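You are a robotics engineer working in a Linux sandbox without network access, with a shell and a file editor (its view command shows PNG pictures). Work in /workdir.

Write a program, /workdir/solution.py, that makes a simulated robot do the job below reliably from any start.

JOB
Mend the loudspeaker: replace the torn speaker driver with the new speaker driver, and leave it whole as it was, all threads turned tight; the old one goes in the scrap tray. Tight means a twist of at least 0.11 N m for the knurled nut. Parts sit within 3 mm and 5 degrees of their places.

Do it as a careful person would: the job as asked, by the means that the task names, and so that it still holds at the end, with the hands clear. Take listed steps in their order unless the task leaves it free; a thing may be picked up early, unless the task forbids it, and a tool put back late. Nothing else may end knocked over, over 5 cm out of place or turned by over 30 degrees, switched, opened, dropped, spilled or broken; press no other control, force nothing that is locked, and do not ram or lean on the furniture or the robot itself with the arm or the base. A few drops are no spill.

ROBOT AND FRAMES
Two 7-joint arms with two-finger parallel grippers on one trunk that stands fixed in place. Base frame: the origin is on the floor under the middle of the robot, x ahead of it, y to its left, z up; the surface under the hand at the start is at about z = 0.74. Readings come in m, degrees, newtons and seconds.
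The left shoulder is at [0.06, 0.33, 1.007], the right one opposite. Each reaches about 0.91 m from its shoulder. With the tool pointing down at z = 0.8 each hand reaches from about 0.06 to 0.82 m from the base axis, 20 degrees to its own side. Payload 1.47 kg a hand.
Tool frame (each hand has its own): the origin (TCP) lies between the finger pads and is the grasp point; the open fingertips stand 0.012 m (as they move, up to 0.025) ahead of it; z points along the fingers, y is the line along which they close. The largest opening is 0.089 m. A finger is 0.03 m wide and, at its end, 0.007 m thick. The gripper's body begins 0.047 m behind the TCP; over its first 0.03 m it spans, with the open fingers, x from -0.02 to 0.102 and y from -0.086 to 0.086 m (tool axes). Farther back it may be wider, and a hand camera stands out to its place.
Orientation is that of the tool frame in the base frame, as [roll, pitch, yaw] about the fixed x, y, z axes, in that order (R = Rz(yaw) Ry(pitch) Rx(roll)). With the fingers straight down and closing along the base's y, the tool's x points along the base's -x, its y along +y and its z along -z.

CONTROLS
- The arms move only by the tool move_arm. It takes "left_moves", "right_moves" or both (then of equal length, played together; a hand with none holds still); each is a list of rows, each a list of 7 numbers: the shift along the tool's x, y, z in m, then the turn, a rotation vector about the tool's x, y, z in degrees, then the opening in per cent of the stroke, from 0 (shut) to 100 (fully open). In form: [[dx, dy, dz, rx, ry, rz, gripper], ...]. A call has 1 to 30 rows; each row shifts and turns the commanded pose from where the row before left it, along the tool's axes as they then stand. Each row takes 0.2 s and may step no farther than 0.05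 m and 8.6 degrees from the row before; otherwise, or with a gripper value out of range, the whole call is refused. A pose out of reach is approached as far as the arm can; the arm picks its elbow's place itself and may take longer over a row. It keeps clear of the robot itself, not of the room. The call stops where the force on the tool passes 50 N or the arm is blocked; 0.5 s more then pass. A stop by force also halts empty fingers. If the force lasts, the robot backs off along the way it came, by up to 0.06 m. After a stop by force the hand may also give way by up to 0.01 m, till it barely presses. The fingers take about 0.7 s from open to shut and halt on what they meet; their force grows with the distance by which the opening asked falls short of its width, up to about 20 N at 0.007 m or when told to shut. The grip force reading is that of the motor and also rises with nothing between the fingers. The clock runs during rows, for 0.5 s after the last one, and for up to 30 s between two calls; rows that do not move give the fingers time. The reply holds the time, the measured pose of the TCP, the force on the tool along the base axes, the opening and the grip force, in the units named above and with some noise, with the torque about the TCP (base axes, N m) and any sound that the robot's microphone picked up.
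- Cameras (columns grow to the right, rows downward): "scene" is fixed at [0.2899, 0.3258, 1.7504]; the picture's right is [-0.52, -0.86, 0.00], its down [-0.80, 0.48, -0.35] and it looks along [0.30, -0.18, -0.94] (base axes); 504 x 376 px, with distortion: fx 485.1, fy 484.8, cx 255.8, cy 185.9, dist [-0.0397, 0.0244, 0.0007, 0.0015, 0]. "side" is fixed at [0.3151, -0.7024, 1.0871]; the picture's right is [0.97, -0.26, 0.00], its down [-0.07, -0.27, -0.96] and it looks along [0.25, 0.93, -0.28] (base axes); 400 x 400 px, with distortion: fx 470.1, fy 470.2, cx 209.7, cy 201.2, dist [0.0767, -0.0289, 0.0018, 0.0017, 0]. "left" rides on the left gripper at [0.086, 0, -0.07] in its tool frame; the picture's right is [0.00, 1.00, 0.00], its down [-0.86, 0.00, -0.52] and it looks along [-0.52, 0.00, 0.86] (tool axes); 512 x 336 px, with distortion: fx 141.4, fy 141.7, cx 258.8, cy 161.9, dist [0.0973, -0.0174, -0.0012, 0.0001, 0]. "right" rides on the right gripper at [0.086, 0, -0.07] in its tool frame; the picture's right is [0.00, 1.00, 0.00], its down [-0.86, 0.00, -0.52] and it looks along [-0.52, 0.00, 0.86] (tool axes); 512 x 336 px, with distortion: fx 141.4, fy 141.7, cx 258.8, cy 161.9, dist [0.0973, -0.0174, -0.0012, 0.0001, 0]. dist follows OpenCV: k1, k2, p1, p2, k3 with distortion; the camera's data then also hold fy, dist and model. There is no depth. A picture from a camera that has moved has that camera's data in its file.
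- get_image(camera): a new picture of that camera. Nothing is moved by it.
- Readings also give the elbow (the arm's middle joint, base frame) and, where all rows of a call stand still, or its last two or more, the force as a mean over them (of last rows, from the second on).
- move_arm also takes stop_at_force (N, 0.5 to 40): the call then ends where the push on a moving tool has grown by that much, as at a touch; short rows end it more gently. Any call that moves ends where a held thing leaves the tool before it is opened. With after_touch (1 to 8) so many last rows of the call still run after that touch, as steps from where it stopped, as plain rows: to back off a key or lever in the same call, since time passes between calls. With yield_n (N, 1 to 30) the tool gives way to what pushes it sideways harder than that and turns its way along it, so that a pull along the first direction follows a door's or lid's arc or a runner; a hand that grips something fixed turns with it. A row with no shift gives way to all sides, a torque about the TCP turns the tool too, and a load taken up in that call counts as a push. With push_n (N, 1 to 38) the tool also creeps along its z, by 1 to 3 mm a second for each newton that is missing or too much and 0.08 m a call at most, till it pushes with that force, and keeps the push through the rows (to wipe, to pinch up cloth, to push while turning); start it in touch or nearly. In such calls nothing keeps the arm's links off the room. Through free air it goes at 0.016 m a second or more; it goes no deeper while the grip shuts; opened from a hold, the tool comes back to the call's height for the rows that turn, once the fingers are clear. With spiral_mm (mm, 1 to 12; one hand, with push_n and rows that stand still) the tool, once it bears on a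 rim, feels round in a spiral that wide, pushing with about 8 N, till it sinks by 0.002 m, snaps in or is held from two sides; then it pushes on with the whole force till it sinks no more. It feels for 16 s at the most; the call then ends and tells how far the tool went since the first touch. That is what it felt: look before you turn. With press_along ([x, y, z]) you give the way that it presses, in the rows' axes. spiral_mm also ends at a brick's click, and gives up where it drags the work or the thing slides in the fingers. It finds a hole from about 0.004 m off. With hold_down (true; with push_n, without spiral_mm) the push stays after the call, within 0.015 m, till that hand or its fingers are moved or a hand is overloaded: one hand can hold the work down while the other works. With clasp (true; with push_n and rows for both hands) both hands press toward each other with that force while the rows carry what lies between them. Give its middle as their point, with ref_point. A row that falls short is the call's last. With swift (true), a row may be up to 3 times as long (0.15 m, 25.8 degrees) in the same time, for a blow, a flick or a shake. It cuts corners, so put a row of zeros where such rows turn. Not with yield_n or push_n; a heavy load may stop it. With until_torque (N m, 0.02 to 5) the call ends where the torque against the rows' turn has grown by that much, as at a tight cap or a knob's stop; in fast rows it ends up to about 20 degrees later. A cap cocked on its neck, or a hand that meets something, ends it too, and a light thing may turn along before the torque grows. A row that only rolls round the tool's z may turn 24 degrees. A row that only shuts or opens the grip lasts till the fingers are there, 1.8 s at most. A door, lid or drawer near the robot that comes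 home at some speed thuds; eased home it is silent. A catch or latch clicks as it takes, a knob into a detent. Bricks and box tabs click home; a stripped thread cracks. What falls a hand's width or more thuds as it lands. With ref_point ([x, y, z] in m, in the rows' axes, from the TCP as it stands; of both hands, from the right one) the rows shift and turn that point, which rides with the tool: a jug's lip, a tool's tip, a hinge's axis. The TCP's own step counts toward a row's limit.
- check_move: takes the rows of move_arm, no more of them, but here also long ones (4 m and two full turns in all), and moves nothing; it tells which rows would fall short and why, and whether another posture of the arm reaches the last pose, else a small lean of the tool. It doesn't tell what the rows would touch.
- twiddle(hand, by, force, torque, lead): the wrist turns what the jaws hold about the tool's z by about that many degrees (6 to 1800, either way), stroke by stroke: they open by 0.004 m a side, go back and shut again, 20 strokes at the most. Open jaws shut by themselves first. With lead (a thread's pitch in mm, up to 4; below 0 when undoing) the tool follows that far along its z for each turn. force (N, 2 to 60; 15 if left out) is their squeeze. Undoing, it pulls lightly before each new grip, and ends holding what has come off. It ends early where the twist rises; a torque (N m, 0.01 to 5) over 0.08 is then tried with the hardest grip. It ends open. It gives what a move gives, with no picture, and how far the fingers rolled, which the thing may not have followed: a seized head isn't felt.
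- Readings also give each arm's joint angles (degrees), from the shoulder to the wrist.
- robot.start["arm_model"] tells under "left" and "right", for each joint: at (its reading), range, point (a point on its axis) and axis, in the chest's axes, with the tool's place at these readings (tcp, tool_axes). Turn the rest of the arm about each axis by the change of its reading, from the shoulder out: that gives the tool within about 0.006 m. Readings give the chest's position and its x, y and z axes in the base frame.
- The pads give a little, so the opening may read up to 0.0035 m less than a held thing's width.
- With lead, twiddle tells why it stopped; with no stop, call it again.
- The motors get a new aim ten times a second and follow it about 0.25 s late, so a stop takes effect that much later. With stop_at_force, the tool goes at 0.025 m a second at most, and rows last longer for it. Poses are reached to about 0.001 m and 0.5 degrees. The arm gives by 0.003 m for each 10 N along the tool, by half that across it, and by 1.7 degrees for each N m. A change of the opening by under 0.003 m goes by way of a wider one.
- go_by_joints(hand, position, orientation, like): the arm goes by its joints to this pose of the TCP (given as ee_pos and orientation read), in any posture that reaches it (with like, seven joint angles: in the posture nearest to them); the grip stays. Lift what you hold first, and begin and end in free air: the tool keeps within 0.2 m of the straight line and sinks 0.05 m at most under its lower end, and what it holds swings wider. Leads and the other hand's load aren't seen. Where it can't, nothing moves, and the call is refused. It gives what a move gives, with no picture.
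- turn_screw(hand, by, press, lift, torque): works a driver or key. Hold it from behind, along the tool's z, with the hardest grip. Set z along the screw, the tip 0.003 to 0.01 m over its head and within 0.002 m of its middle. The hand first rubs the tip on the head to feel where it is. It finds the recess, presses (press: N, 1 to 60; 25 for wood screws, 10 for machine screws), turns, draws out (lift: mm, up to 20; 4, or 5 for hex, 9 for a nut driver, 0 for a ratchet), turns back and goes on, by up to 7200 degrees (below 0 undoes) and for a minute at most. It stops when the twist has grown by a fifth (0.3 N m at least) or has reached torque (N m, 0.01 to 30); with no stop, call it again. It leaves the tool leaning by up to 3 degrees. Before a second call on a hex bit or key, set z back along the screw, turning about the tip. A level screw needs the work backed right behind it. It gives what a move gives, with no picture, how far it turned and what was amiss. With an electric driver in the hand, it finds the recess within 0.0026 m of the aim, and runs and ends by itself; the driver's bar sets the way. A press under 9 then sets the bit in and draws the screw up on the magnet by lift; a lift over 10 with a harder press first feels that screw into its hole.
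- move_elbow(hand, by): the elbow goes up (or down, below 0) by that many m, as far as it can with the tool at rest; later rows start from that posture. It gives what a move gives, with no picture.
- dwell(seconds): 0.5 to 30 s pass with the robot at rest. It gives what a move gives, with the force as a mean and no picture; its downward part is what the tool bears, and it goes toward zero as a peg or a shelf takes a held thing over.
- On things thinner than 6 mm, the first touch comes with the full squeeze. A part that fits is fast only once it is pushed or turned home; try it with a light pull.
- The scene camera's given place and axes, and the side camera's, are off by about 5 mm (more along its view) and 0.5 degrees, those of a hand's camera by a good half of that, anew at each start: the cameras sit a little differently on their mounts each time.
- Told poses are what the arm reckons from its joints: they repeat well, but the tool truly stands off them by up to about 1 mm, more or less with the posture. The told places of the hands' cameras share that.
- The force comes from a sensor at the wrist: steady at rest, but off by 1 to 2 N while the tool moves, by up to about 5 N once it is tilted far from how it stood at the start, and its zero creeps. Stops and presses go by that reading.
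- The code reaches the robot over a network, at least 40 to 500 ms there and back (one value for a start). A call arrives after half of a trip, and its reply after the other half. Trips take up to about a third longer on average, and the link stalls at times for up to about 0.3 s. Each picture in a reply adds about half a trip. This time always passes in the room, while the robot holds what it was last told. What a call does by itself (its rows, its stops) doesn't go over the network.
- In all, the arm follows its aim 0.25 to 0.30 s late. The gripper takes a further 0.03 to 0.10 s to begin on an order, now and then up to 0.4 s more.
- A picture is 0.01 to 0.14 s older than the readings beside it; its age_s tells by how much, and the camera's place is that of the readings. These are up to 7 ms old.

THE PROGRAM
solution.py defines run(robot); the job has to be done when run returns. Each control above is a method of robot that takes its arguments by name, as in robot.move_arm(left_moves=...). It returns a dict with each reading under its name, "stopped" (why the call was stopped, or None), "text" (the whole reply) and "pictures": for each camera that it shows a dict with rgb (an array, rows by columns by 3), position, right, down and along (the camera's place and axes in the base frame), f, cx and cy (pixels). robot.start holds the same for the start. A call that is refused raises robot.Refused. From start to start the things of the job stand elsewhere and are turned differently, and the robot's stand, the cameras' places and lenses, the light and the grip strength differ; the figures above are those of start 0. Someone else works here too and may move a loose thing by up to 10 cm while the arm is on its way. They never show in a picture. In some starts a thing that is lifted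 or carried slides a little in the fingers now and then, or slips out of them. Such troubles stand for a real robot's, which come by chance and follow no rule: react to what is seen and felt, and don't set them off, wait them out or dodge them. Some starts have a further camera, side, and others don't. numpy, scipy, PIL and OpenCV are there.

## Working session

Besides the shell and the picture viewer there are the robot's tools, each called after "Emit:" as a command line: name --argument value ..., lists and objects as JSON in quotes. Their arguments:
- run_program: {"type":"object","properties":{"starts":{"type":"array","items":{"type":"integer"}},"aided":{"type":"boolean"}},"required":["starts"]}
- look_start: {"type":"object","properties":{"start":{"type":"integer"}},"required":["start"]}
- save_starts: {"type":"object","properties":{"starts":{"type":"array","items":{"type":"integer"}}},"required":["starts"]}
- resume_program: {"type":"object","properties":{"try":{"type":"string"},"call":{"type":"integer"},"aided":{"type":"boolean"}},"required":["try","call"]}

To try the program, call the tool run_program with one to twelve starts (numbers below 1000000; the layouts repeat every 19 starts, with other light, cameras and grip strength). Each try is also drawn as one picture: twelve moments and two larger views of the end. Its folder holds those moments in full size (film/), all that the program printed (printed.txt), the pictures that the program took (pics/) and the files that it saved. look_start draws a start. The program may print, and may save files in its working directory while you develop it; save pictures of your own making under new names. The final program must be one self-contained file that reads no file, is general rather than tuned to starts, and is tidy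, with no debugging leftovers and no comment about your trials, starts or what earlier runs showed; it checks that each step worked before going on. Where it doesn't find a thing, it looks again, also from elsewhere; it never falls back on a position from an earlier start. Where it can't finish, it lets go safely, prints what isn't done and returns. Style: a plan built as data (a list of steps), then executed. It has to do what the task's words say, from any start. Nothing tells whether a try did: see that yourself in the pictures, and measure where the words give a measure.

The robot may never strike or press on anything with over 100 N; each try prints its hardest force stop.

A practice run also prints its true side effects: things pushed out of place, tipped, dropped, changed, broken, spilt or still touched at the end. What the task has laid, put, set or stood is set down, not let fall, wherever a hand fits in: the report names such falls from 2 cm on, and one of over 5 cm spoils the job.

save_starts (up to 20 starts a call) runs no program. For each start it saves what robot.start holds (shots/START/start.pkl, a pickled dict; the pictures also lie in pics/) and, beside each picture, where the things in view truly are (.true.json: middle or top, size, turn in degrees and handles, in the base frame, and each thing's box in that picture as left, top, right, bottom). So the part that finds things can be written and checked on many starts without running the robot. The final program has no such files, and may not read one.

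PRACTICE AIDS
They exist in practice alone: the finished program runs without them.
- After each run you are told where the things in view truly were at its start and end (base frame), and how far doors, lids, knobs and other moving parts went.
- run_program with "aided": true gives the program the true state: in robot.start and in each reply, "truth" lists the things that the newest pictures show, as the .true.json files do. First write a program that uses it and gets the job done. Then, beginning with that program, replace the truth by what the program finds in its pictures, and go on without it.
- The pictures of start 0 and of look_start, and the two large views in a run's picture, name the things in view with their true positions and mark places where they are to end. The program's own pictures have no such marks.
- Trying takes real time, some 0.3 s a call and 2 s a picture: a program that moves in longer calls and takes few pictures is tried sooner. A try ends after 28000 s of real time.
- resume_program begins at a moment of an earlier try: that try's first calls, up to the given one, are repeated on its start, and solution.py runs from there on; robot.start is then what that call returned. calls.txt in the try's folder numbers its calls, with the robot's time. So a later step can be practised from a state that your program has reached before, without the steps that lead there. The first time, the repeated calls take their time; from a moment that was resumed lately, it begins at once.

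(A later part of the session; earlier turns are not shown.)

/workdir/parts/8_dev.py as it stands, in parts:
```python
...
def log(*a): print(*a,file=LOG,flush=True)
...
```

Emit:
run_program --starts '[26,31,33,24,29,34,35,36,37,38,39,40]' --aided true

```text
start 26: the program ran to its end; ended at 1100 s after 675 calls; force stops 0; side effects: none; picture: runs/036_start26/film.png
truly, at the start (base frame, m): loudspeaker cabinet middle [0.55, 0.23, 0.783], turned -120.0 degrees; new speaker driver middle [0.753, 0.416, 0.761], turned 136.0 degrees; speaker grille middle [0.566, 0.257, 0.828], turned -120.0 degrees; speaker scrap top [0.698, -0.047, 0.744], turned -87.0 degrees; scrap tray middle [0.698, -0.047, 0.754], turned -87.0 degrees; spares tray middle [0.661, 0.521, 0.747], turned -106.0 degrees
truly, at the end (base frame, m): loudspeaker cabinet middle [0.525, 0.234, 0.783], turned -134.0 degrees; new speaker driver middle [0.549, 0.257, 0.806], turned -134.0 degrees; knurled nut middle [0.578, 0.313, 0.826], turned -161.0 degrees; knurled nut middle [0.611, 0.301, 0.826], turned -74.0 degrees; knurled nut middle [0.492, 0.225, 0.826], turned 102.0 degrees; knurled nut middle [0.516, 0.201, 0.826], turned -134.0 degrees; speaker grille middle [0.51, 0.469, 0.753], turned -100.0 degrees; torn speaker driver middle [0.697, -0.046, 0.765], turned -87.0 degrees; speaker scrap top [0.698, -0.047, 0.744], turned -87.0 degrees
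Setback while trying to screw nut 4 down: the cabinet is not where it was.
Setback while trying to screw nut 4 down: the fingers struck something beside the nut.
Setback while trying to screw nut 4 down: the fingers struck something beside the nut.
Setback while trying to screw nut 4 down: the fingers struck something beside the nut.
Setback while trying to screw nut 4 down: the fingers struck something beside the nut.
Setback while trying to screw nut 4 down: the fingers struck something beside the nut.
Not done: screw nut 4 down; turn nut 1 tight; turn nut 2 tight; turn nut 3 tight; turn nut 4 tight; put the grille back; take the hands away

start 31: the program ran to its end; ended at 1402 s after 751 calls; force stops 0; side effects: none; picture: runs/036_start31/film.png
truly, at the start (base frame, m): loudspeaker cabinet middle [0.57, 0.087, 0.783], turned -100.0 degrees; new speaker driver middle [0.483, 0.42, 0.761], turned -38.0 degrees; speaker grille middle [0.576, 0.118, 0.828], turned -100.0 degrees; speaker scrap top [0.585, -0.19, 0.744], turned -103.0 degrees; scrap tray middle [0.585, -0.19, 0.754], turned -103.0 degrees
truly, at the end (base frame, m): loudspeaker cabinet middle [0.569, 0.087, 0.783], turned -100.0 degrees; new speaker driver middle [0.575, 0.118, 0.806], turned -100.0 degrees; speaker grille middle [0.575, 0.119, 0.828], turned -100.0 degrees; torn speaker driver middle [0.587, -0.19, 0.765], turned 77.0 degrees; speaker scrap top [0.585, -0.19, 0.744], turned -103.0 degrees
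Setback while trying to put the grille back: the grille does not sit in the fingers as it should.
The loudspeaker is mended.

start 33: the program ran to its end; ended at 1416 s after 690 calls; force stops 0; side effects: none; picture: runs/036_start33/film.png
truly, at the start (base frame, m): loudspeaker cabinet middle [0.558, 0.125, 0.783], turned -101.0 degrees; new speaker driver middle [0.65, 0.482, 0.765], turned 166.0 degrees; speaker grille middle [0.564, 0.156, 0.828], turned -101.0 degrees; speaker scrap top [0.602, -0.194, 0.744], turned -62.0 degrees; spares tray middle [0.642, 0.427, 0.747], turned -109.0 degrees; scrap tray middle [0.602, -0.194, 0.754], turned -62.0 degrees
truly, at the end (base frame, m): loudspeaker cabinet middle [0.556, 0.126, 0.783], turned -101.0 degrees; new speaker driver middle [0.562, 0.157, 0.806], turned 79.0 degrees; speaker grille middle [0.562, 0.157, 0.828], turned -101.0 degrees; torn speaker driver middle [0.599, -0.194, 0.765], turned 118.0 degrees; speaker scrap top [0.602, -0.194, 0.744], turned -62.0 degrees
The loudspeaker is mended.

start 24: the program ran to its end; ended at 1471 s after 689 calls; force stops 0; side effects: none; picture: runs/036_start24/film.png
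truly, at the start (base frame, m): loudspeaker cabinet middle [0.583, 0.189, 0.783], turned -102.0 degrees; new speaker driver middle [0.552, 0.443, 0.765], turned -76.0 degrees; speaker grille middle [0.59, 0.22, 0.828], turned -102.0 degrees; speaker scrap top [0.522, -0.099, 0.744], turned -129.0 degrees; scrap tray middle [0.522, -0.099, 0.754], turned -129.0 degrees; spares tray middle [0.531, 0.489, 0.747], turned -85.0 degrees; loudspeaker leaflet middle [0.825, 0.339, 0.873], turned -100.0 degrees; pilot bulb middle [0.6, 0.71, 0.765], turned -90.0 degrees
truly, at the end (base frame, m): loudspeaker cabinet middle [0.582, 0.189, 0.783], turned -102.0 degrees; new speaker driver middle [0.589, 0.22, 0.806], turned -101.0 degrees; speaker grille middle [0.588, 0.22, 0.828], turned 79.0 degrees; torn speaker driver middle [0.524, -0.099, 0.765], turned 51.0 degrees; speaker scrap top [0.522, -0.099, 0.744], turned -129.0 degrees; spares tray middle [0.531, 0.489, 0.747], turned -85.0 degrees
The loudspeaker is mended.

start 29: the program ran to its end; ended at 1375 s after 855 calls; force stops 1, the hardest at 50 N; side effects: none; picture: runs/036_start29/film.png
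truly, at the start (base frame, m): loudspeaker cabinet middle [0.628, 0.125, 0.783], turned -82.0 degrees; new speaker driver middle [0.486, 0.212, 0.761], turned -86.0 degrees; speaker grille middle [0.623, 0.157, 0.828], turned -82.0 degrees; speaker scrap top [0.574, -0.201, 0.744], turned -113.0 degrees; scrap tray middle [0.574, -0.201, 0.754], turned -113.0 degrees
truly, at the end (base frame, m): loudspeaker cabinet middle [0.646, 0.133, 0.783], turned -70.0 degrees; new speaker driver middle [0.636, 0.163, 0.806], turned -70.0 degrees; knurled nut middle [0.598, 0.216, 0.826], turned -64.0 degrees; knurled nut middle [0.522, 0.274, 0.746], turned 129.0 degrees; knurled nut middle [0.583, 0.106, 0.746], turned -33.0 degrees; knurled nut middle [0.672, 0.111, 0.826], turned -59.0 degrees; speaker grille middle [0.455, 0.003, 0.753], turned -80.0 degrees; torn speaker driver middle [0.575, -0.201, 0.765], turned -113.0 degrees; speaker scrap top [0.574, -0.201, 0.744], turned -113.0 degrees
Setback while trying to put nut 1 on: the left arm was stopped in row 1 (left hand): the held thing left the tool; the commanded pose is now the measured one.
Setback while trying to put nut 3 on: the nut does not take the thread.
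Setback while trying to put nut 3 on: the nut is not where it was put.
Setback while trying to put nut 3 on: a nut is not to be found.
Setback while trying to put nut 3 on: a nut is not to be found.
Setback while trying to put nut 3 on: a nut is not to be found.
Setback while trying to put nut 3 on: a nut is not to be found.
Not done: put nut 3 on; screw nut 3 down; put nut 4 on; screw nut 4 down; turn nut 1 tight; turn nut 2 tight; turn nut 3 tight; turn nut 4 tight; put the grille back; take the hands away

start 34: the program ran to its end; ended at 1997 s after 1021 calls; force stops 0; side effects: none; picture: runs/036_start34/film.png
truly, at the start (base frame, m): loudspeaker cabinet middle [0.693, 0.145, 0.783], turned -53.0 degrees; new speaker driver middle [0.607, 0.427, 0.761], turned 35.0 degrees; speaker grille middle [0.674, 0.17, 0.828], turned -53.0 degrees; speaker scrap top [0.707, -0.165, 0.744], turned -97.0 degrees; spares tray middle [0.684, 0.416, 0.747], turned -126.0 degrees
truly, at the end (base frame, m): loudspeaker cabinet middle [0.693, 0.145, 0.783], turned -53.0 degrees; new speaker driver middle [0.607, 0.427, 0.761], turned 35.0 degrees; knurled nut middle [0.606, 0.193, 0.823], turned 139.0 degrees; knurled nut middle [0.67, 0.241, 0.823], turned -33.0 degrees; knurled nut middle [0.677, 0.099, 0.823], turned 152.0 degrees; knurled nut middle [0.742, 0.146, 0.823], turned -12.0 degrees; speaker grille middle [0.544, 0.03, 0.753], turned -90.0 degrees; torn speaker driver middle [0.58, -0.174, 0.763], turned -102.0 degrees; speaker scrap top [0.707, -0.165, 0.744], turned -97.0 degrees
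Setback while trying to put the torn driver in the scrap tray: the torn driver is not in the fingers.
Setback while trying to put the torn driver in the scrap tray: the torn driver is not where it was seen.
Setback while trying to put the torn driver in the scrap tray: the torn driver is not where it was seen.
Setback while trying to put the torn driver in the scrap tray: the torn driver is not where it was seen.
Setback while trying to put the torn driver in the scrap tray: the torn driver is not where it was seen.
Setback while trying to put the torn driver in the scrap tray: the torn driver is not where it was seen.
Not done: put the torn driver in the scrap tray; put the new driver in; put nut 1 on; screw nut 1 down; put nut 2 on; screw nut 2 down; put nut 3 on; screw nut 3 down; put nut 4 on; screw nut 4 down; turn nut 1 tight; turn nut 2 tight; turn nut 3 tight; turn nut 4 tight; put the grille back; take the hands away

start 35: the program ran to its end; ended at 1411 s after 872 calls; force stops 0; side effects: none; picture: runs/036_start35/film.png
truly, at the start (base frame, m): loudspeaker cabinet middle [0.536, 0.046, 0.783], turned -53.0 degrees; new speaker driver middle [0.663, 0.312, 0.761], turned -151.0 degrees; speaker grille middle [0.516, 0.071, 0.828], turned -53.0 degrees; speaker scrap top [0.506, -0.25, 0.744], turned -102.0 degrees; scrap tray middle [0.506, -0.25, 0.754], turned -102.0 degrees; spares tray middle [0.517, 0.338, 0.747], turned -116.0 degrees; red loom middle [0.62, -0.486, 0.743]
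truly, at the end (base frame, m): loudspeaker cabinet middle [0.531, 0.043, 0.783], turned -54.0 degrees; new speaker driver middle [0.512, 0.068, 0.806], turned 125.0 degrees; speaker grille middle [0.512, 0.069, 0.828], turned -54.0 degrees; torn speaker driver middle [0.507, -0.25, 0.765], turned 79.0 degrees; speaker scrap top [0.506, -0.25, 0.744], turned -102.0 degrees
Setback while trying to put the grille back: the grille does not snap in.
Setback while trying to put the grille back: the grille does not snap in.
Setback while trying to put the grille back: the grille does not snap in.
The loudspeaker is mended.

start 36: the program ran to its end; ended at 1095 s after 751 calls; force stops 0; side effects: none; picture: runs/036_start36/film.png
truly, at the start (base frame, m): loudspeaker cabinet middle [0.545, 0.145, 0.783], turned -57.0 degrees; new speaker driver middle [0.743, 0.299, 0.761], turned -68.0 degrees; speaker grille middle [0.527, 0.172, 0.828], turned -57.0 degrees; speaker scrap top [0.598, -0.122, 0.744], turned -89.0 degrees; scrap tray middle [0.598, -0.122, 0.754], turned -89.0 degrees; spares tray middle [0.665, 0.401, 0.747], turned -86.0 degrees
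truly, at the end (base frame, m): loudspeaker cabinet middle [0.545, 0.148, 0.783], turned -56.0 degrees; new speaker driver middle [0.526, 0.175, 0.806], turned -57.0 degrees; knurled nut middle [0.479, 0.217, 0.826], turned 32.0 degrees; knurled nut middle [0.535, 0.248, 0.823], turned -19.0 degrees; knurled nut middle [0.507, 0.081, 0.746], turned -13.0 degrees; knurled nut middle [0.576, 0.132, 0.826], turned -8.0 degrees; speaker grille middle [0.51, 0.42, 0.753], turned 60.0 degrees; torn speaker driver middle [0.596, -0.123, 0.765], turned 91.0 degrees; speaker scrap top [0.598, -0.122, 0.744], turned -89.0 degrees
Setback while trying to put nut 3 on: the nut is not where it was put.
Setback while trying to put nut 3 on: a nut is not to be found.
Setback while trying to put nut 3 on: a nut is not to be found.
Setback while trying to put nut 3 on: a nut is not to be found.
Setback while trying to put nut 3 on: a nut is not to be found.
Setback while trying to put nut 3 on: a nut is not to be found.
Not done: put nut 3 on; screw nut 3 down; put nut 4 on; screw nut 4 down; turn nut 1 tight; turn nut 2 tight; turn nut 3 tight; turn nut 4 tight; put the grille back; take the hands away

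start 37: the program ran to its end; ended at 1207 s after 713 calls; force stops 0; side effects: none; picture: runs/036_start37/film.png
truly, at the start (base frame, m): loudspeaker cabinet middle [0.408, 0.021, 0.783], turned -121.0 degrees; new speaker driver middle [0.622, 0.231, 0.761], turned 87.0 degrees; speaker grille middle [0.424, 0.049, 0.828], turned -121.0 degrees; speaker scrap top [0.464, -0.284, 0.744], turned -59.0 degrees; scrap tray middle [0.464, -0.284, 0.754], turned -59.0 degrees; spares tray middle [0.509, 0.312, 0.747], turned -98.0 degrees
truly, at the end (base frame, m): loudspeaker cabinet middle [0.407, 0.023, 0.783], turned -120.0 degrees; new speaker driver middle [0.423, 0.051, 0.806], turned 60.0 degrees; speaker grille middle [0.422, 0.05, 0.828], turned -120.0 degrees; torn speaker driver middle [0.463, -0.289, 0.765], turned -59.0 degrees; speaker scrap top [0.464, -0.284, 0.744], turned -59.0 degrees; pilot bulb middle [0.55, 0.51, 0.765], turned -90.0 degrees
The loudspeaker is mended.

start 38: the program ran to its end; ended at 1641 s after 911 calls; force stops 0; side effects: none; picture: runs/036_start38/film.png
truly, at the start (base frame, m): loudspeaker cabinet middle [0.588, 0.153, 0.783], turned -124.0 degrees; new speaker driver middle [0.548, 0.477, 0.765], turned 170.0 degrees; speaker grille middle [0.606, 0.18, 0.828], turned -124.0 degrees; speaker scrap top [0.593, -0.145, 0.744], turned -104.0 degrees; spares tray middle [0.562, 0.416, 0.747], turned -80.0 degrees; scrap tray middle [0.593, -0.145, 0.754], turned -104.0 degrees; loudspeaker leaflet middle [0.846, 0.255, 0.873], turned -86.0 degrees; pilot bulb middle [0.6, 0.66, 0.765], turned -90.0 degrees; control knob middle [0.645, 0.66, 0.756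], turned -40.0 degrees
truly, at the end (base frame, m): loudspeaker cabinet middle [0.586, 0.154, 0.783], turned -123.0 degrees; new speaker driver middle [0.604, 0.18, 0.806], turned -123.0 degrees; knurled nut middle [0.623, 0.242, 0.826], turned 159.0 degrees; knurled nut middle [0.652, 0.223, 0.826], turned 60.0 degrees; knurled nut middle [0.555, 0.138, 0.826], turned -161.0 degrees; knurled nut middle [0.583, 0.119, 0.826], turned 107.0 degrees; speaker grille middle [0.449, 0.286, 0.753], turned -70.0 degrees; torn speaker driver middle [0.595, -0.147, 0.765], turned 75.0 degrees; speaker scrap top [0.593, -0.145, 0.744], turned -104.0 degrees
Setback while trying to put the grille back: the grille does not sit in the fingers as it should.
Setback while trying to put the grille back: the grille does not sit in the fingers as it should.
Setback while trying to put the grille back: the grille does not sit in the fingers as it should.
Setback while trying to put the grille back: the grille does not sit in the fingers as it should.
Setback while trying to put the grille back: the grille does not sit in the fingers as it should.
Setback while trying to put the grille back: the grille does not sit in the fingers as it should.
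Not done: put the grille back; take the hands away

start 39: the program ran to its end; ended at 1271 s after 753 calls; force stops 0; side effects: none; picture: runs/036_start39/film.png
truly, at the start (base frame, m): loudspeaker cabinet middle [0.717, 0.173, 0.783], turned -94.0 degrees; new speaker driver middle [0.497, 0.45, 0.761], turned 15.0 degrees; speaker grille middle [0.719, 0.205, 0.828], turned -94.0 degrees; speaker scrap top [0.597, -0.167, 0.744], turned -69.0 degrees; scrap tray middle [0.597, -0.167, 0.754], turned -69.0 degrees; spares tray middle [0.649, 0.476, 0.747], turned -106.0 degrees
truly, at the end (base frame, m): loudspeaker cabinet middle [0.716, 0.174, 0.783], turned -94.0 degrees; new speaker driver middle [0.717, 0.206, 0.806], turned -94.0 degrees; speaker grille middle [0.718, 0.206, 0.828], turned -94.0 degrees; torn speaker driver middle [0.593, -0.169, 0.765], turned -69.0 degrees; speaker scrap top [0.597, -0.167, 0.744], turned -69.0 degrees
The loudspeaker is mended.

start 40: the program ran to its end; ended at 1237 s after 720 calls; force stops 0; side effects: none; picture: runs/036_start40/film.png
truly, at the start (base frame, m): loudspeaker cabinet middle [0.528, 0.06, 0.783], turned -104.0 degrees; new speaker driver middle [0.719, 0.27, 0.761], turned 33.0 degrees; speaker grille middle [0.535, 0.091, 0.828], turned -104.0 degrees; speaker scrap top [0.614, -0.221, 0.744], turned -102.0 degrees; scrap tray middle [0.614, -0.221, 0.754], turned -102.0 degrees; spares tray middle [0.589, 0.387, 0.747], turned -125.0 degrees
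truly, at the end (base frame, m): loudspeaker cabinet middle [0.527, 0.061, 0.783], turned -103.0 degrees; new speaker driver middle [0.534, 0.091, 0.806], turned -103.0 degrees; speaker grille middle [0.534, 0.092, 0.828], turned -103.0 degrees; torn speaker driver middle [0.612, -0.217, 0.765], turned -102.0 degrees; speaker scrap top [0.614, -0.221, 0.744], turned -102.0 degrees
The loudspeaker is mended.
```

```bash
cd /workdir; cat lg.sh; cat > lc.py <<'E'
import sys,re
# compact log: lc.py RUN from to
run,a,b=sys.argv[1],int(sys.argv[2]),int(sys.argv[3]); keep=sys.argv[4] if len(sys.argv)>4 else 'nut|cabinet'
cur=0
for l in open(f'/workdir/runs/{run}/log.txt'):
    m=re.match(r'(\d+) ',l)
    if m: cur=int(m.group(1))
    if a<=cur<=b and l.strip():
        l=l.rstrip()
        if ' PIC ' in l:
            h=l.split()[:3]; print(' '.join(h),' '.join(w for w in l.split()[5:] if re.match(keep,w)).replace('0.','.'))
        elif m:
            l=re.sub(r'^(\d+) [\d.]+ ',r'\1 ',l); l=re.sub(r"\{'(\w+)': ([\d.]+)\}",lambda m:m.group(1)[:4]+m.group(2)[:5],l)
            l=re.sub(r'\[-?1(79|80)\.\d, -?0\.[0-4], ([-\d.]+)\]',r'y\2',l); l=re.sub(r'(\w+<\w+)<\w+',r'\1',l)
            print(re.sub(r' +',' ',l.replace(', ',',').replace('0.','.') if False else l.replace(', ',','))[:170])
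        else: print(re.sub(r' +',' ',l)[:120])
E
for s in 26 29 34 36 38; do echo $s; grep -B1 -m1 '!!!!!' runs/036_start$s/log.txt | cut -c1-60; done; grep '=====' runs/036_start26/log.txt | tail -8 | head -4
```

```text
#!/bin/bash
# lg.sh run from to [grep -v pattern]
sed -n "${2:-1},${3:-9999}p" runs/$1/log.txt | sed -E -e 's/<(action|fit_new_driver|fit_nut|tighten_nut|remove_nut|fit_grille)//g' -e "s/\{'stop_at_force': ([0-9.]+)\}/sf\1/" -e "s/\{'until_torque': ([0-9.]+)\}/ut\1/" -e 's/(PIC [0-9]+ [a-z]+ [^ ]+) .*/\1/' -e 's/  +/ /g' -e 's/\[-?1(79|80)\.[0-9], -?0\.[0-4], /[/' -e 's/, /,/g' | grep -v "${4:-zzzz}" | cut -c1-190
26
     refine cabinet [   0.566     0.2567    0.815  -120.4964
!!!!! Setback('the cabinet is not where it was')
29
384 691.9 l glide<fit_nut<action  [0.6529, 0.1006, 0.8758] [
!!!!! Setback('the left arm was stopped in row 1 (left hand)
34
371 749.9 r rise<carry<set_down  [0.5404, -0.1679, 0.9103] [
!!!!! Setback('the torn driver is not in the fingers')
36
     find_bore None off False
!!!!! Setback('the nut is not where it was put')
38
     refine grille [   0.4824    0.2577    0.8936 -126.6856]
!!!!! Setback('the grille does not sit in the fingers as it 
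===== 14 screw nut 3 down after call 497
===== 15 put nut 4 on after call 524
===== 16 screw nut 4 down after call 576
===== 16 screw nut 4 down after call 592
```

```bash
cd /workdir; python3 lc.py 036_start26 524 584 'cabinet' | grep -v 'load<\|refine' | cut -c1-150
```

```text
524 l rise<release_nut [0.5192,0.2121,0.8805] y91.7 F [-0.9,-0.4,0.1] T 0.04 w 0.0224 0.0
===== 15 put nut 4 on after call 524
525 l fingers<fit_nut [0.5196,0.212,0.8809] y91.7 F [-0.6,-0.31,-0.06] T 0.03 w 0.0264 0.0
526 l rise<hover [0.5198,0.2118,0.8853] y91.7 F [-0.4,-0.1,-0.1] T 0.03 w 0.0264 0.0
527 l rise<hover [0.5194,0.2121,0.9107] y91.7 F [-0.2,-0.1,0.3] T 0.03 w 0.0264 0.0
528 l glide<hover [0.5203,0.2121,0.91] y-40.9 F [-0.6,-0.4,0.5] T 0.04 w 0.0264 0.0
529 l glide<hover [0.6308,0.2887,0.9103] y-30.3 F [0.3,-0.3,1.1] T 0.05 w 0.0264 0.0
530 l glide<hover [0.6305,0.2897,0.9107] y-30.1 F [-0.4,-0.1,0.3] T 0.03 w 0.0264 0.2
531 l glide<hover [0.6302,0.2901,0.8852] y-30.1 F [-0.5,-0.4,0.0] T 0.03 w 0.0264 0.0
532 l travel<hover [0.6302,0.2899,0.8856] y-30.2 F [-0.2,-0.7,0.2] T 0.03 w 0.0264 0.0
533 l look<over_cabinet [0.6302,0.2899,0.8856] y-30.2 F [-0.19,-0.71,0.26] T 0.03 w 0.0264 0.1
534 PIC 41 cabinet:[([.549,.229,.783],-12.0,0)]
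 find_bore [0.6299 0.2889 0.832 ] off [1.1873 0.4652]
535 l glide<grip_nut [0.6302,0.2892,0.8663] y-30.2 F [-0.2,-0.2,0.7] T 0.03 w 0.0264 0.0
536 l lower<grip_nut stop3.0 [0.6299,0.2889,0.8474] y-30.2 F [0.1,0.0,0.1] T 0.04 w 0.0264 0.0
537 l fingers<grip_nut [0.6299,0.2888,0.8474] y-30.2 F [0.01,-0.07,0.26] T 0.03 w 0.014 25.0
538 l rise<fit_nut [0.6295,0.2887,0.8658] y-30.2 F [0.1,-0.4,0.5] T 0.04 w 0.014 24.8
539 l glide<fit_nut [0.61,0.3015,0.8651] y-30.1 F [-0.2,-0.6,0.5] T 0.04 w 0.014 24.9
540 l lower<fit_nut stop2.0 [0.6103,0.3017,0.8582] y-30.1 F [-0.5,0.1,0.2] T 0.03 w 0.014 24.9 row 6 TOUCH
541 l fit_nut<action push2.5 [0.61,0.3018,0.8557] y-30.2 F [-0.18,-0.37,0.23] T 0.04 w 0.0132 25.0
542 l fit_nut<action [0.6101,0.3018,0.855] y-30.1 F [-0.3,-0.5,0.5] T 0.05 w 0.0132 25.2
543 l turn_nut<fit_nut [0.6097,0.3016,0.8549] y-146.6 F [-0.3,-0.4,-0.1] T 0.03 w 0.0132 25.1
545 l nut_is_caught<fit_nut [0.6097,0.3018,0.8569] y-146.6 F [-0.1,-0.4,0.2] T 0.04 w 0.0132 24.7
547 l rise<fit_nut [0.6093,0.3017,0.8659] y-146.6 F [-0.4,-0.2,-0.1] T 0.03 w 0.0132 25.1
548 l glide<fit_nut [0.6096,0.3015,0.8659] y-30.1 F [0.1,-0.7,0.3] T 0.04 w 0.0128 24.9
549 l glide<fit_nut [0.609,0.3015,0.8662] y-30.1 F [-0.3,-0.2,0.5] T 0.03 w 0.0128 25.1
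550 l lower<fit_nut stop2.0 [0.6089,0.3023,0.8519] y-30.1 F [-0.2,-0.1,0.2] T 0.04 w 0.0128 24.9
551 l fit_nut<action [0.6092,0.3021,0.8512] y-30.1 F [-0.1,0.0,0.1] T 0.03 w 0.0128 25.0
552 l turn_nut<fit_nut [0.609,0.3019,0.8521] y-146.6 F [-0.1,-1.7,1.4] T 0.05 w 0.0128 25.3
554 l nut_is_caught<fit_nut [0.6088,0.3019,0.8537] y-146.8 F [0.2,0.2,0.2] T 0.04 w 0.0128 24.5
556 l rise<fit_nut [0.6085,0.3024,0.8652] y-146.8 F [-0.2,0.0,-0.2] T 0.04 w 0.0128 24.7
557 l glide<fit_nut [0.6094,0.3018,0.8659] y-30.1 F [0.3,-0.8,0.1] T 0.04 w 0.0128 25.4
558 l glide<fit_nut [0.6106,0.3006,0.8651] y-30.1 F [-0.1,-0.5,-0.3] T 0.04 w 0.0128 24.4
559 l lower<fit_nut stop2.0 [0.6106,0.3012,0.8518] y-30.1 F [-0.6,-0.2,0.1] T 0.04 w 0.0128 25.2
560 l fit_nut<action [0.6104,0.3012,0.8516] y-30.1 F [-0.7,-0.4,-0.1] T 0.04 w 0.0128 24.6
561 l turn_nut<fit_nut [0.6108,0.3008,0.8517] y-146.9 F [-0.3,-0.1,0.3] T 0.04 w 0.0128 24.5
563 l nut_is_caught<fit_nut [0.6109,0.3007,0.8534] y-146.7 F [-0.6,-0.7,0.3] T 0.03 w 0.0128 24.5
565 l rise<fit_nut [0.6101,0.3009,0.8648] y-146.7 F [-0.2,-0.6,0.2] T 0.03 w 0.0128 24.8
566 l glide<fit_nut [0.6107,0.301,0.8655] y-30.3 F [-0.1,-0.2,0.4] T 0.03 w 0.0128 25.3
567 l glide<fit_nut [0.6097,0.3026,0.8652] y-29.9 F [-0.1,0.2,0.1] T 0.03 w 0.0128 24.4
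568 l lower<fit_nut stop2.0 [0.6101,0.3028,0.8516] y-29.9 F [-0.1,-0.5,0.5] T 0.04 w 0.0128 25.0
569 l fit_nut<action [0.6101,0.3028,0.8506] y-29.9 F [-0.2,-0.5,0.7] T 0.04 w 0.0128 25.3
570 l turn_nut<fit_nut [0.611,0.3018,0.8515] y-146.9 F [0.4,-1.8,2.4] T 0.06 w 0.0128 25.0
572 l nut_is_caught<fit_nut [0.61,0.3028,0.8527] y-146.6 F [0.0,0.2,0.0] T 0.02 w 0.0128 25.0
574 l nut_is_caught<fit_nut [0.6105,0.3023,0.8517] y-146.6 F [0.2,-0.5,1.4] T 0.05 w 0.0128 24.9
575 l fingers<release_nut [0.6102,0.3024,0.8503] y-146.6 F [-0.02,-0.35,0.65] T 0.03 w 0.022 0.1
576 l rise<release_nut [0.61,0.3023,0.8791] y-146.6 F [-0.5,-0.4,-0.2] T 0.04 w 0.022 0.1
===== 16 screw nut 4 down after call 576
577 l fingers<straddle_nut [0.6104,0.302,0.8794] y-146.6 F [-0.12,-0.26,0.26] T 0.04 w 0.022 0.1
578 l rise<hover [0.6098,0.3022,0.8847] y-146.6 F [0.1,-0.4,-0.3] T 0.03 w 0.022 0.0
579 l glide<hover [0.6099,0.3026,0.8843] y141.7 F [-0.4,0.1,0.0] T 0.04 w 0.022 0.0
580 l glide<hover [0.6097,0.3018,0.8846] y141.4 F [0.0,-0.5,0.3] T 0.02 w 0.022 0.0
581 l travel<hover [0.6098,0.3013,0.8855] y140.9 F [-0.6,-0.7,-0.1] T 0.03 w 0.022 0.1
582 l look<over_cabinet [0.6098,0.3016,0.8854] y140.9 F [-0.37,-0.44,-0.13] T 0.03 w 0.022 0.0
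583 PIC 42 cabinet:[([.525,.234,.783],-134.0,0)]
!!!!! Setback('the cabinet is not where it was')
584 l look<dev_pics [0.6098,0.3016,0.8854] y140.9 F [-0.33,-0.35,-0.09] T 0.03 w 0.022 0.1
```

```bash
cd /workdir; python3 lc.py 036_start29 376 388 'cabinet|nut' | grep -v 'load<\|refine' | cut -c1-230; grep '=====\|!!!!!' runs/036_start29/log.txt | sed -n 10,22p | cut -c1-70; grep -n 'PIC' runs/036_start29/log.txt | sed -E 's/^[0-9]+:([0-9]+) PIC.*cabinet:\[\(([^)]*)\).*/\1 \2/' | awk '$2!=p{print; p=$2}' | cut -c1-60
```

```text
376 l fit_nut<action [0.6469,0.0997,0.8586] y8.2 F [-0.7,-1.8,4.4] T 0.01 w 0.0128 27.6
377 l turn_nut<fit_nut [0.6487,0.0994,0.8556] y-165.3 F [6.5,-5.4,-2.7] T 0.03 w 0.0128 27.6
379 l nut_is_caught<fit_nut [0.648,0.0993,0.8562] y-165.3 F [5.9,-5.1,-4.2] T 0.03 w 0.0128 27.6
381 l rise<fit_nut [0.6443,0.0994,0.8594] [179.6,-0.6,-165.4] F [2.7,-4.9,-9.4] T 0.02 w 0.0128 27.8
382 l glide<fit_nut [0.6445,0.0998,0.8595] [-179.6,0.7,8.2] F [2.2,-4.0,-9.0] T -0.01 w 0.0128 27.9
383 l glide<fit_nut [0.6516,0.1053,0.8672] y8.5 F [-0.3,2.4,-3.2] T 0.0 w 0.0077 11.4
384 l glide<fit_nut [0.6529,0.1006,0.8758] [179.7,-0.5,8.2] F [-0.2,-0.3,0.7] T 0.01 w 0.0 22.6 row 1 the held thing left the tool
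!!!!! Setback('the left arm was stopped in row 1 (left hand): the held thing left the tool; the commanded pose is now th
385 l look<dev_pics [0.6526,0.1005,0.875] y8.2 F [-0.13,-0.32,0.69] T 0.01 w 0.0 22.2
386 PIC 35 cabinet:[([.635,.131,.783],-78.0,0)] nut:[([.579,.211,.823],-81.0,0),([.652,.226,.823],-82.0,0),([.602,.095,.823],-13.0,0),([.658,.105,.831],-62.0,0)]
387 PIC 36 cabinet:[([.635,.131,.783],-78.0,0)] nut:[([.579,.211,.823],-81.0,0),([.652,.226,.823],-82.0,0),([.602,.095,.823],-13.0,0),([.658,.105,.831],-62.0,0)]
388 l fingers<empty_hands [0.6526,0.1005,0.875] y8.2 F [-0.13,-0.26,0.71] T 0.01 w 0.0121 0.1
===== 9 put nut 1 on after call 351
!!!!! Setback('the left arm was stopped in row 1 (left hand): the held
===== 9 put nut 1 on after call 423
===== 10 screw nut 1 down after call 423
===== 11 put nut 2 on after call 449
===== 12 screw nut 2 down after call 472
===== 13 put nut 3 on after call 496
!!!!! Setback('the nut does not take the thread')
===== 13 put nut 3 on after call 601
!!!!! Setback('the nut is not where it was put')
5 [0.628,0.125,0.783],-82.0,0
138 [0.628,0.126,0.783],-82.0,0
386 [0.635,0.131,0.783],-78.0,0
585 [0.646,0.133,0.783],-70.0,0
```

```bash
cd /workdir; grep '=====\|!!!!!' runs/036_start36/log.txt | sed -n 9,16p | cut -c1-70; grep 'PIC' runs/036_start36/log.txt | sed -E 's/^([0-9]+) PIC.*cabinet:\[\(([^)]*)\).*nut:(\S*).*/\1 \2 \3/;s/0\././g' | awk '$1>330 && $1<520' | cut -c1-170
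```

```text
===== 8 put the new driver in after call 315
===== 9 put nut 1 on after call 355
===== 10 screw nut 1 down after call 374
===== 11 put nut 2 on after call 398
===== 12 screw nut 2 down after call 424
===== 13 put nut 3 on after call 449
!!!!! Setback('the nut is not where it was put')
341 [.545,.146,.783],-57.0,0 [([.462,.201,.823],-2.0,0),([.529,.244,.823],-16.0,0),([.527,.102,.823],7.0,0),([.593,.144,.823],-15.0,0)]
345 [.545,.146,.783],-57.0,0 [([.462,.201,.823],-2.0,0),([.529,.244,.823],-16.0,0),([.527,.102,.823],7.0,0),([.593,.144,.823],-15.0,0)]
348 [.545,.146,.783],-57.0,0 [([.462,.201,.823],-2.0,0),([.529,.244,.823],-16.0,0),([.527,.102,.823],7.0,0),([.593,.144,.823],-15.0,0)]
355 [.545,.146,.783],-57.0,0 [([.462,.201,.823],-2.0,0),([.529,.244,.823],-16.0,0),([.527,.102,.823],7.0,0),([.593,.144,.823],-15.0,0)]
360 [.545,.146,.783],-57.0,0 [([.462,.201,.823],-2.0,0),([.529,.244,.823],-16.0,0),([.527,.102,.823],7.0,0),([.593,.144,.823],-15.0,0)]
380 [.545,.146,.783],-57.0,0 [([.462,.201,.823],-2.0,0),([.529,.244,.823],-16.0,0),([.527,.102,.823],7.0,0),([.575,.13,.83],146.0,0)]
407 [.545,.146,.783],-57.0,0 [([.462,.201,.823],-2.0,0),([.529,.245,.823],-16.0,0),([.527,.102,.823],7.0,0),([.575,.13,.826],-21.0,0)]
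431 [.545,.148,.783],-56.0,0 [([.479,.217,.83],179.0,0),([.535,.248,.823],-19.0,0),([.507,.081,.746],-13.0,90),([.576,.132,.826],-9.0,0)]
458 [.545,.148,.783],-56.0,0 [([.479,.217,.826],32.0,0),([.535,.248,.823],-19.0,0),([.507,.081,.746],-13.0,90),([.576,.132,.826],-8.0,0)]
460 [.545,.148,.783],-56.0,0 [([.479,.217,.826],32.0,0),([.535,.248,.823],-19.0,0),([.507,.081,.746],-13.0,90),([.576,.132,.826],-8.0,0)]
461 [.545,.148,.783],-56.0,0 [([.479,.217,.826],32.0,0),([.535,.248,.823],-19.0,0),([.507,.081,.746],-13.0,90),([.576,.132,.826],-8.0,0)]
466 [.545,.148,.783],-56.0,0 [([.479,.217,.826],32.0,0),([.535,.248,.823],-19.0,0),([.507,.081,.746],-13.0,90),([.576,.132,.826],-8.0,0)]
471 [.545,.148,.783],-56.0,0 [([.479,.217,.826],32.0,0),([.535,.248,.823],-19.0,0),([.507,.081,.746],-13.0,90),([.576,.132,.826],-8.0,0)]
475 [.545,.148,.783],-56.0,0 [([.479,.217,.826],32.0,0),([.535,.248,.823],-19.0,0),([.507,.081,.746],-13.0,90),([.576,.132,.826],-8.0,0)]
479 [.545,.148,.783],-56.0,0 [([.479,.217,.826],32.0,0),([.535,.248,.823],-19.0,0),([.507,.081,.746],-13.0,90),([.576,.132,.826],-8.0,0)]
484 [.545,.148,.783],-56.0,0 [([.479,.217,.826],32.0,0),([.535,.248,.823],-19.0,0),([.507,.081,.746],-13.0,90),([.576,.132,.826],-8.0,0)]
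489 [.545,.148,.783],-56.0,0 [([.479,.217,.826],32.0,0),([.535,.248,.823],-19.0,0),([.507,.081,.746],-13.0,90),([.576,.132,.826],-8.0,0)]
493 [.545,.148,.783],-56.0,0 [([.479,.217,.826],32.0,0),([.535,.248,.823],-19.0,0),([.507,.081,.746],-13.0,90),([.576,.132,.826],-8.0,0)]
497 [.545,.148,.783],-56.0,0 [([.479,.217,.826],32.0,0),([.535,.248,.823],-19.0,0),([.507,.081,.746],-13.0,90),([.576,.132,.826],-8.0,0)]
501 [.545,.148,.783],-56.0,0 [([.479,.217,.826],32.0,0),([.535,.248,.823],-19.0,0),([.507,.081,.746],-13.0,90),([.576,.132,.826],-8.0,0)]
505 [.545,.148,.783],-56.0,0 [([.479,.217,.826],32.0,0),([.535,.248,.823],-19.0,0),([.507,.081,.746],-13.0,90),([.576,.132,.826],-8.0,0)]
509 [.545,.148,.783],-56.0,0 [([.479,.217,.826],32.0,0),([.535,.248,.823],-19.0,0),([.507,.081,.746],-13.0,90),([.576,.132,.826],-8.0,0)]
513 [.545,.148,.783],-56.0,0 [([.479,.217,.826],32.0,0),([.535,.248,.823],-19.0,0),([.507,.081,.746],-13.0,90),([.576,.132,.826],-8.0,0)]
517 [.545,.148,.783],-56.0,0 [([.479,.217,.826],32.0,0),([.535,.248,.823],-19.0,0),([.507,.081,.746],-13.0,90),([.576,.132,.826],-8.0,0)]
```

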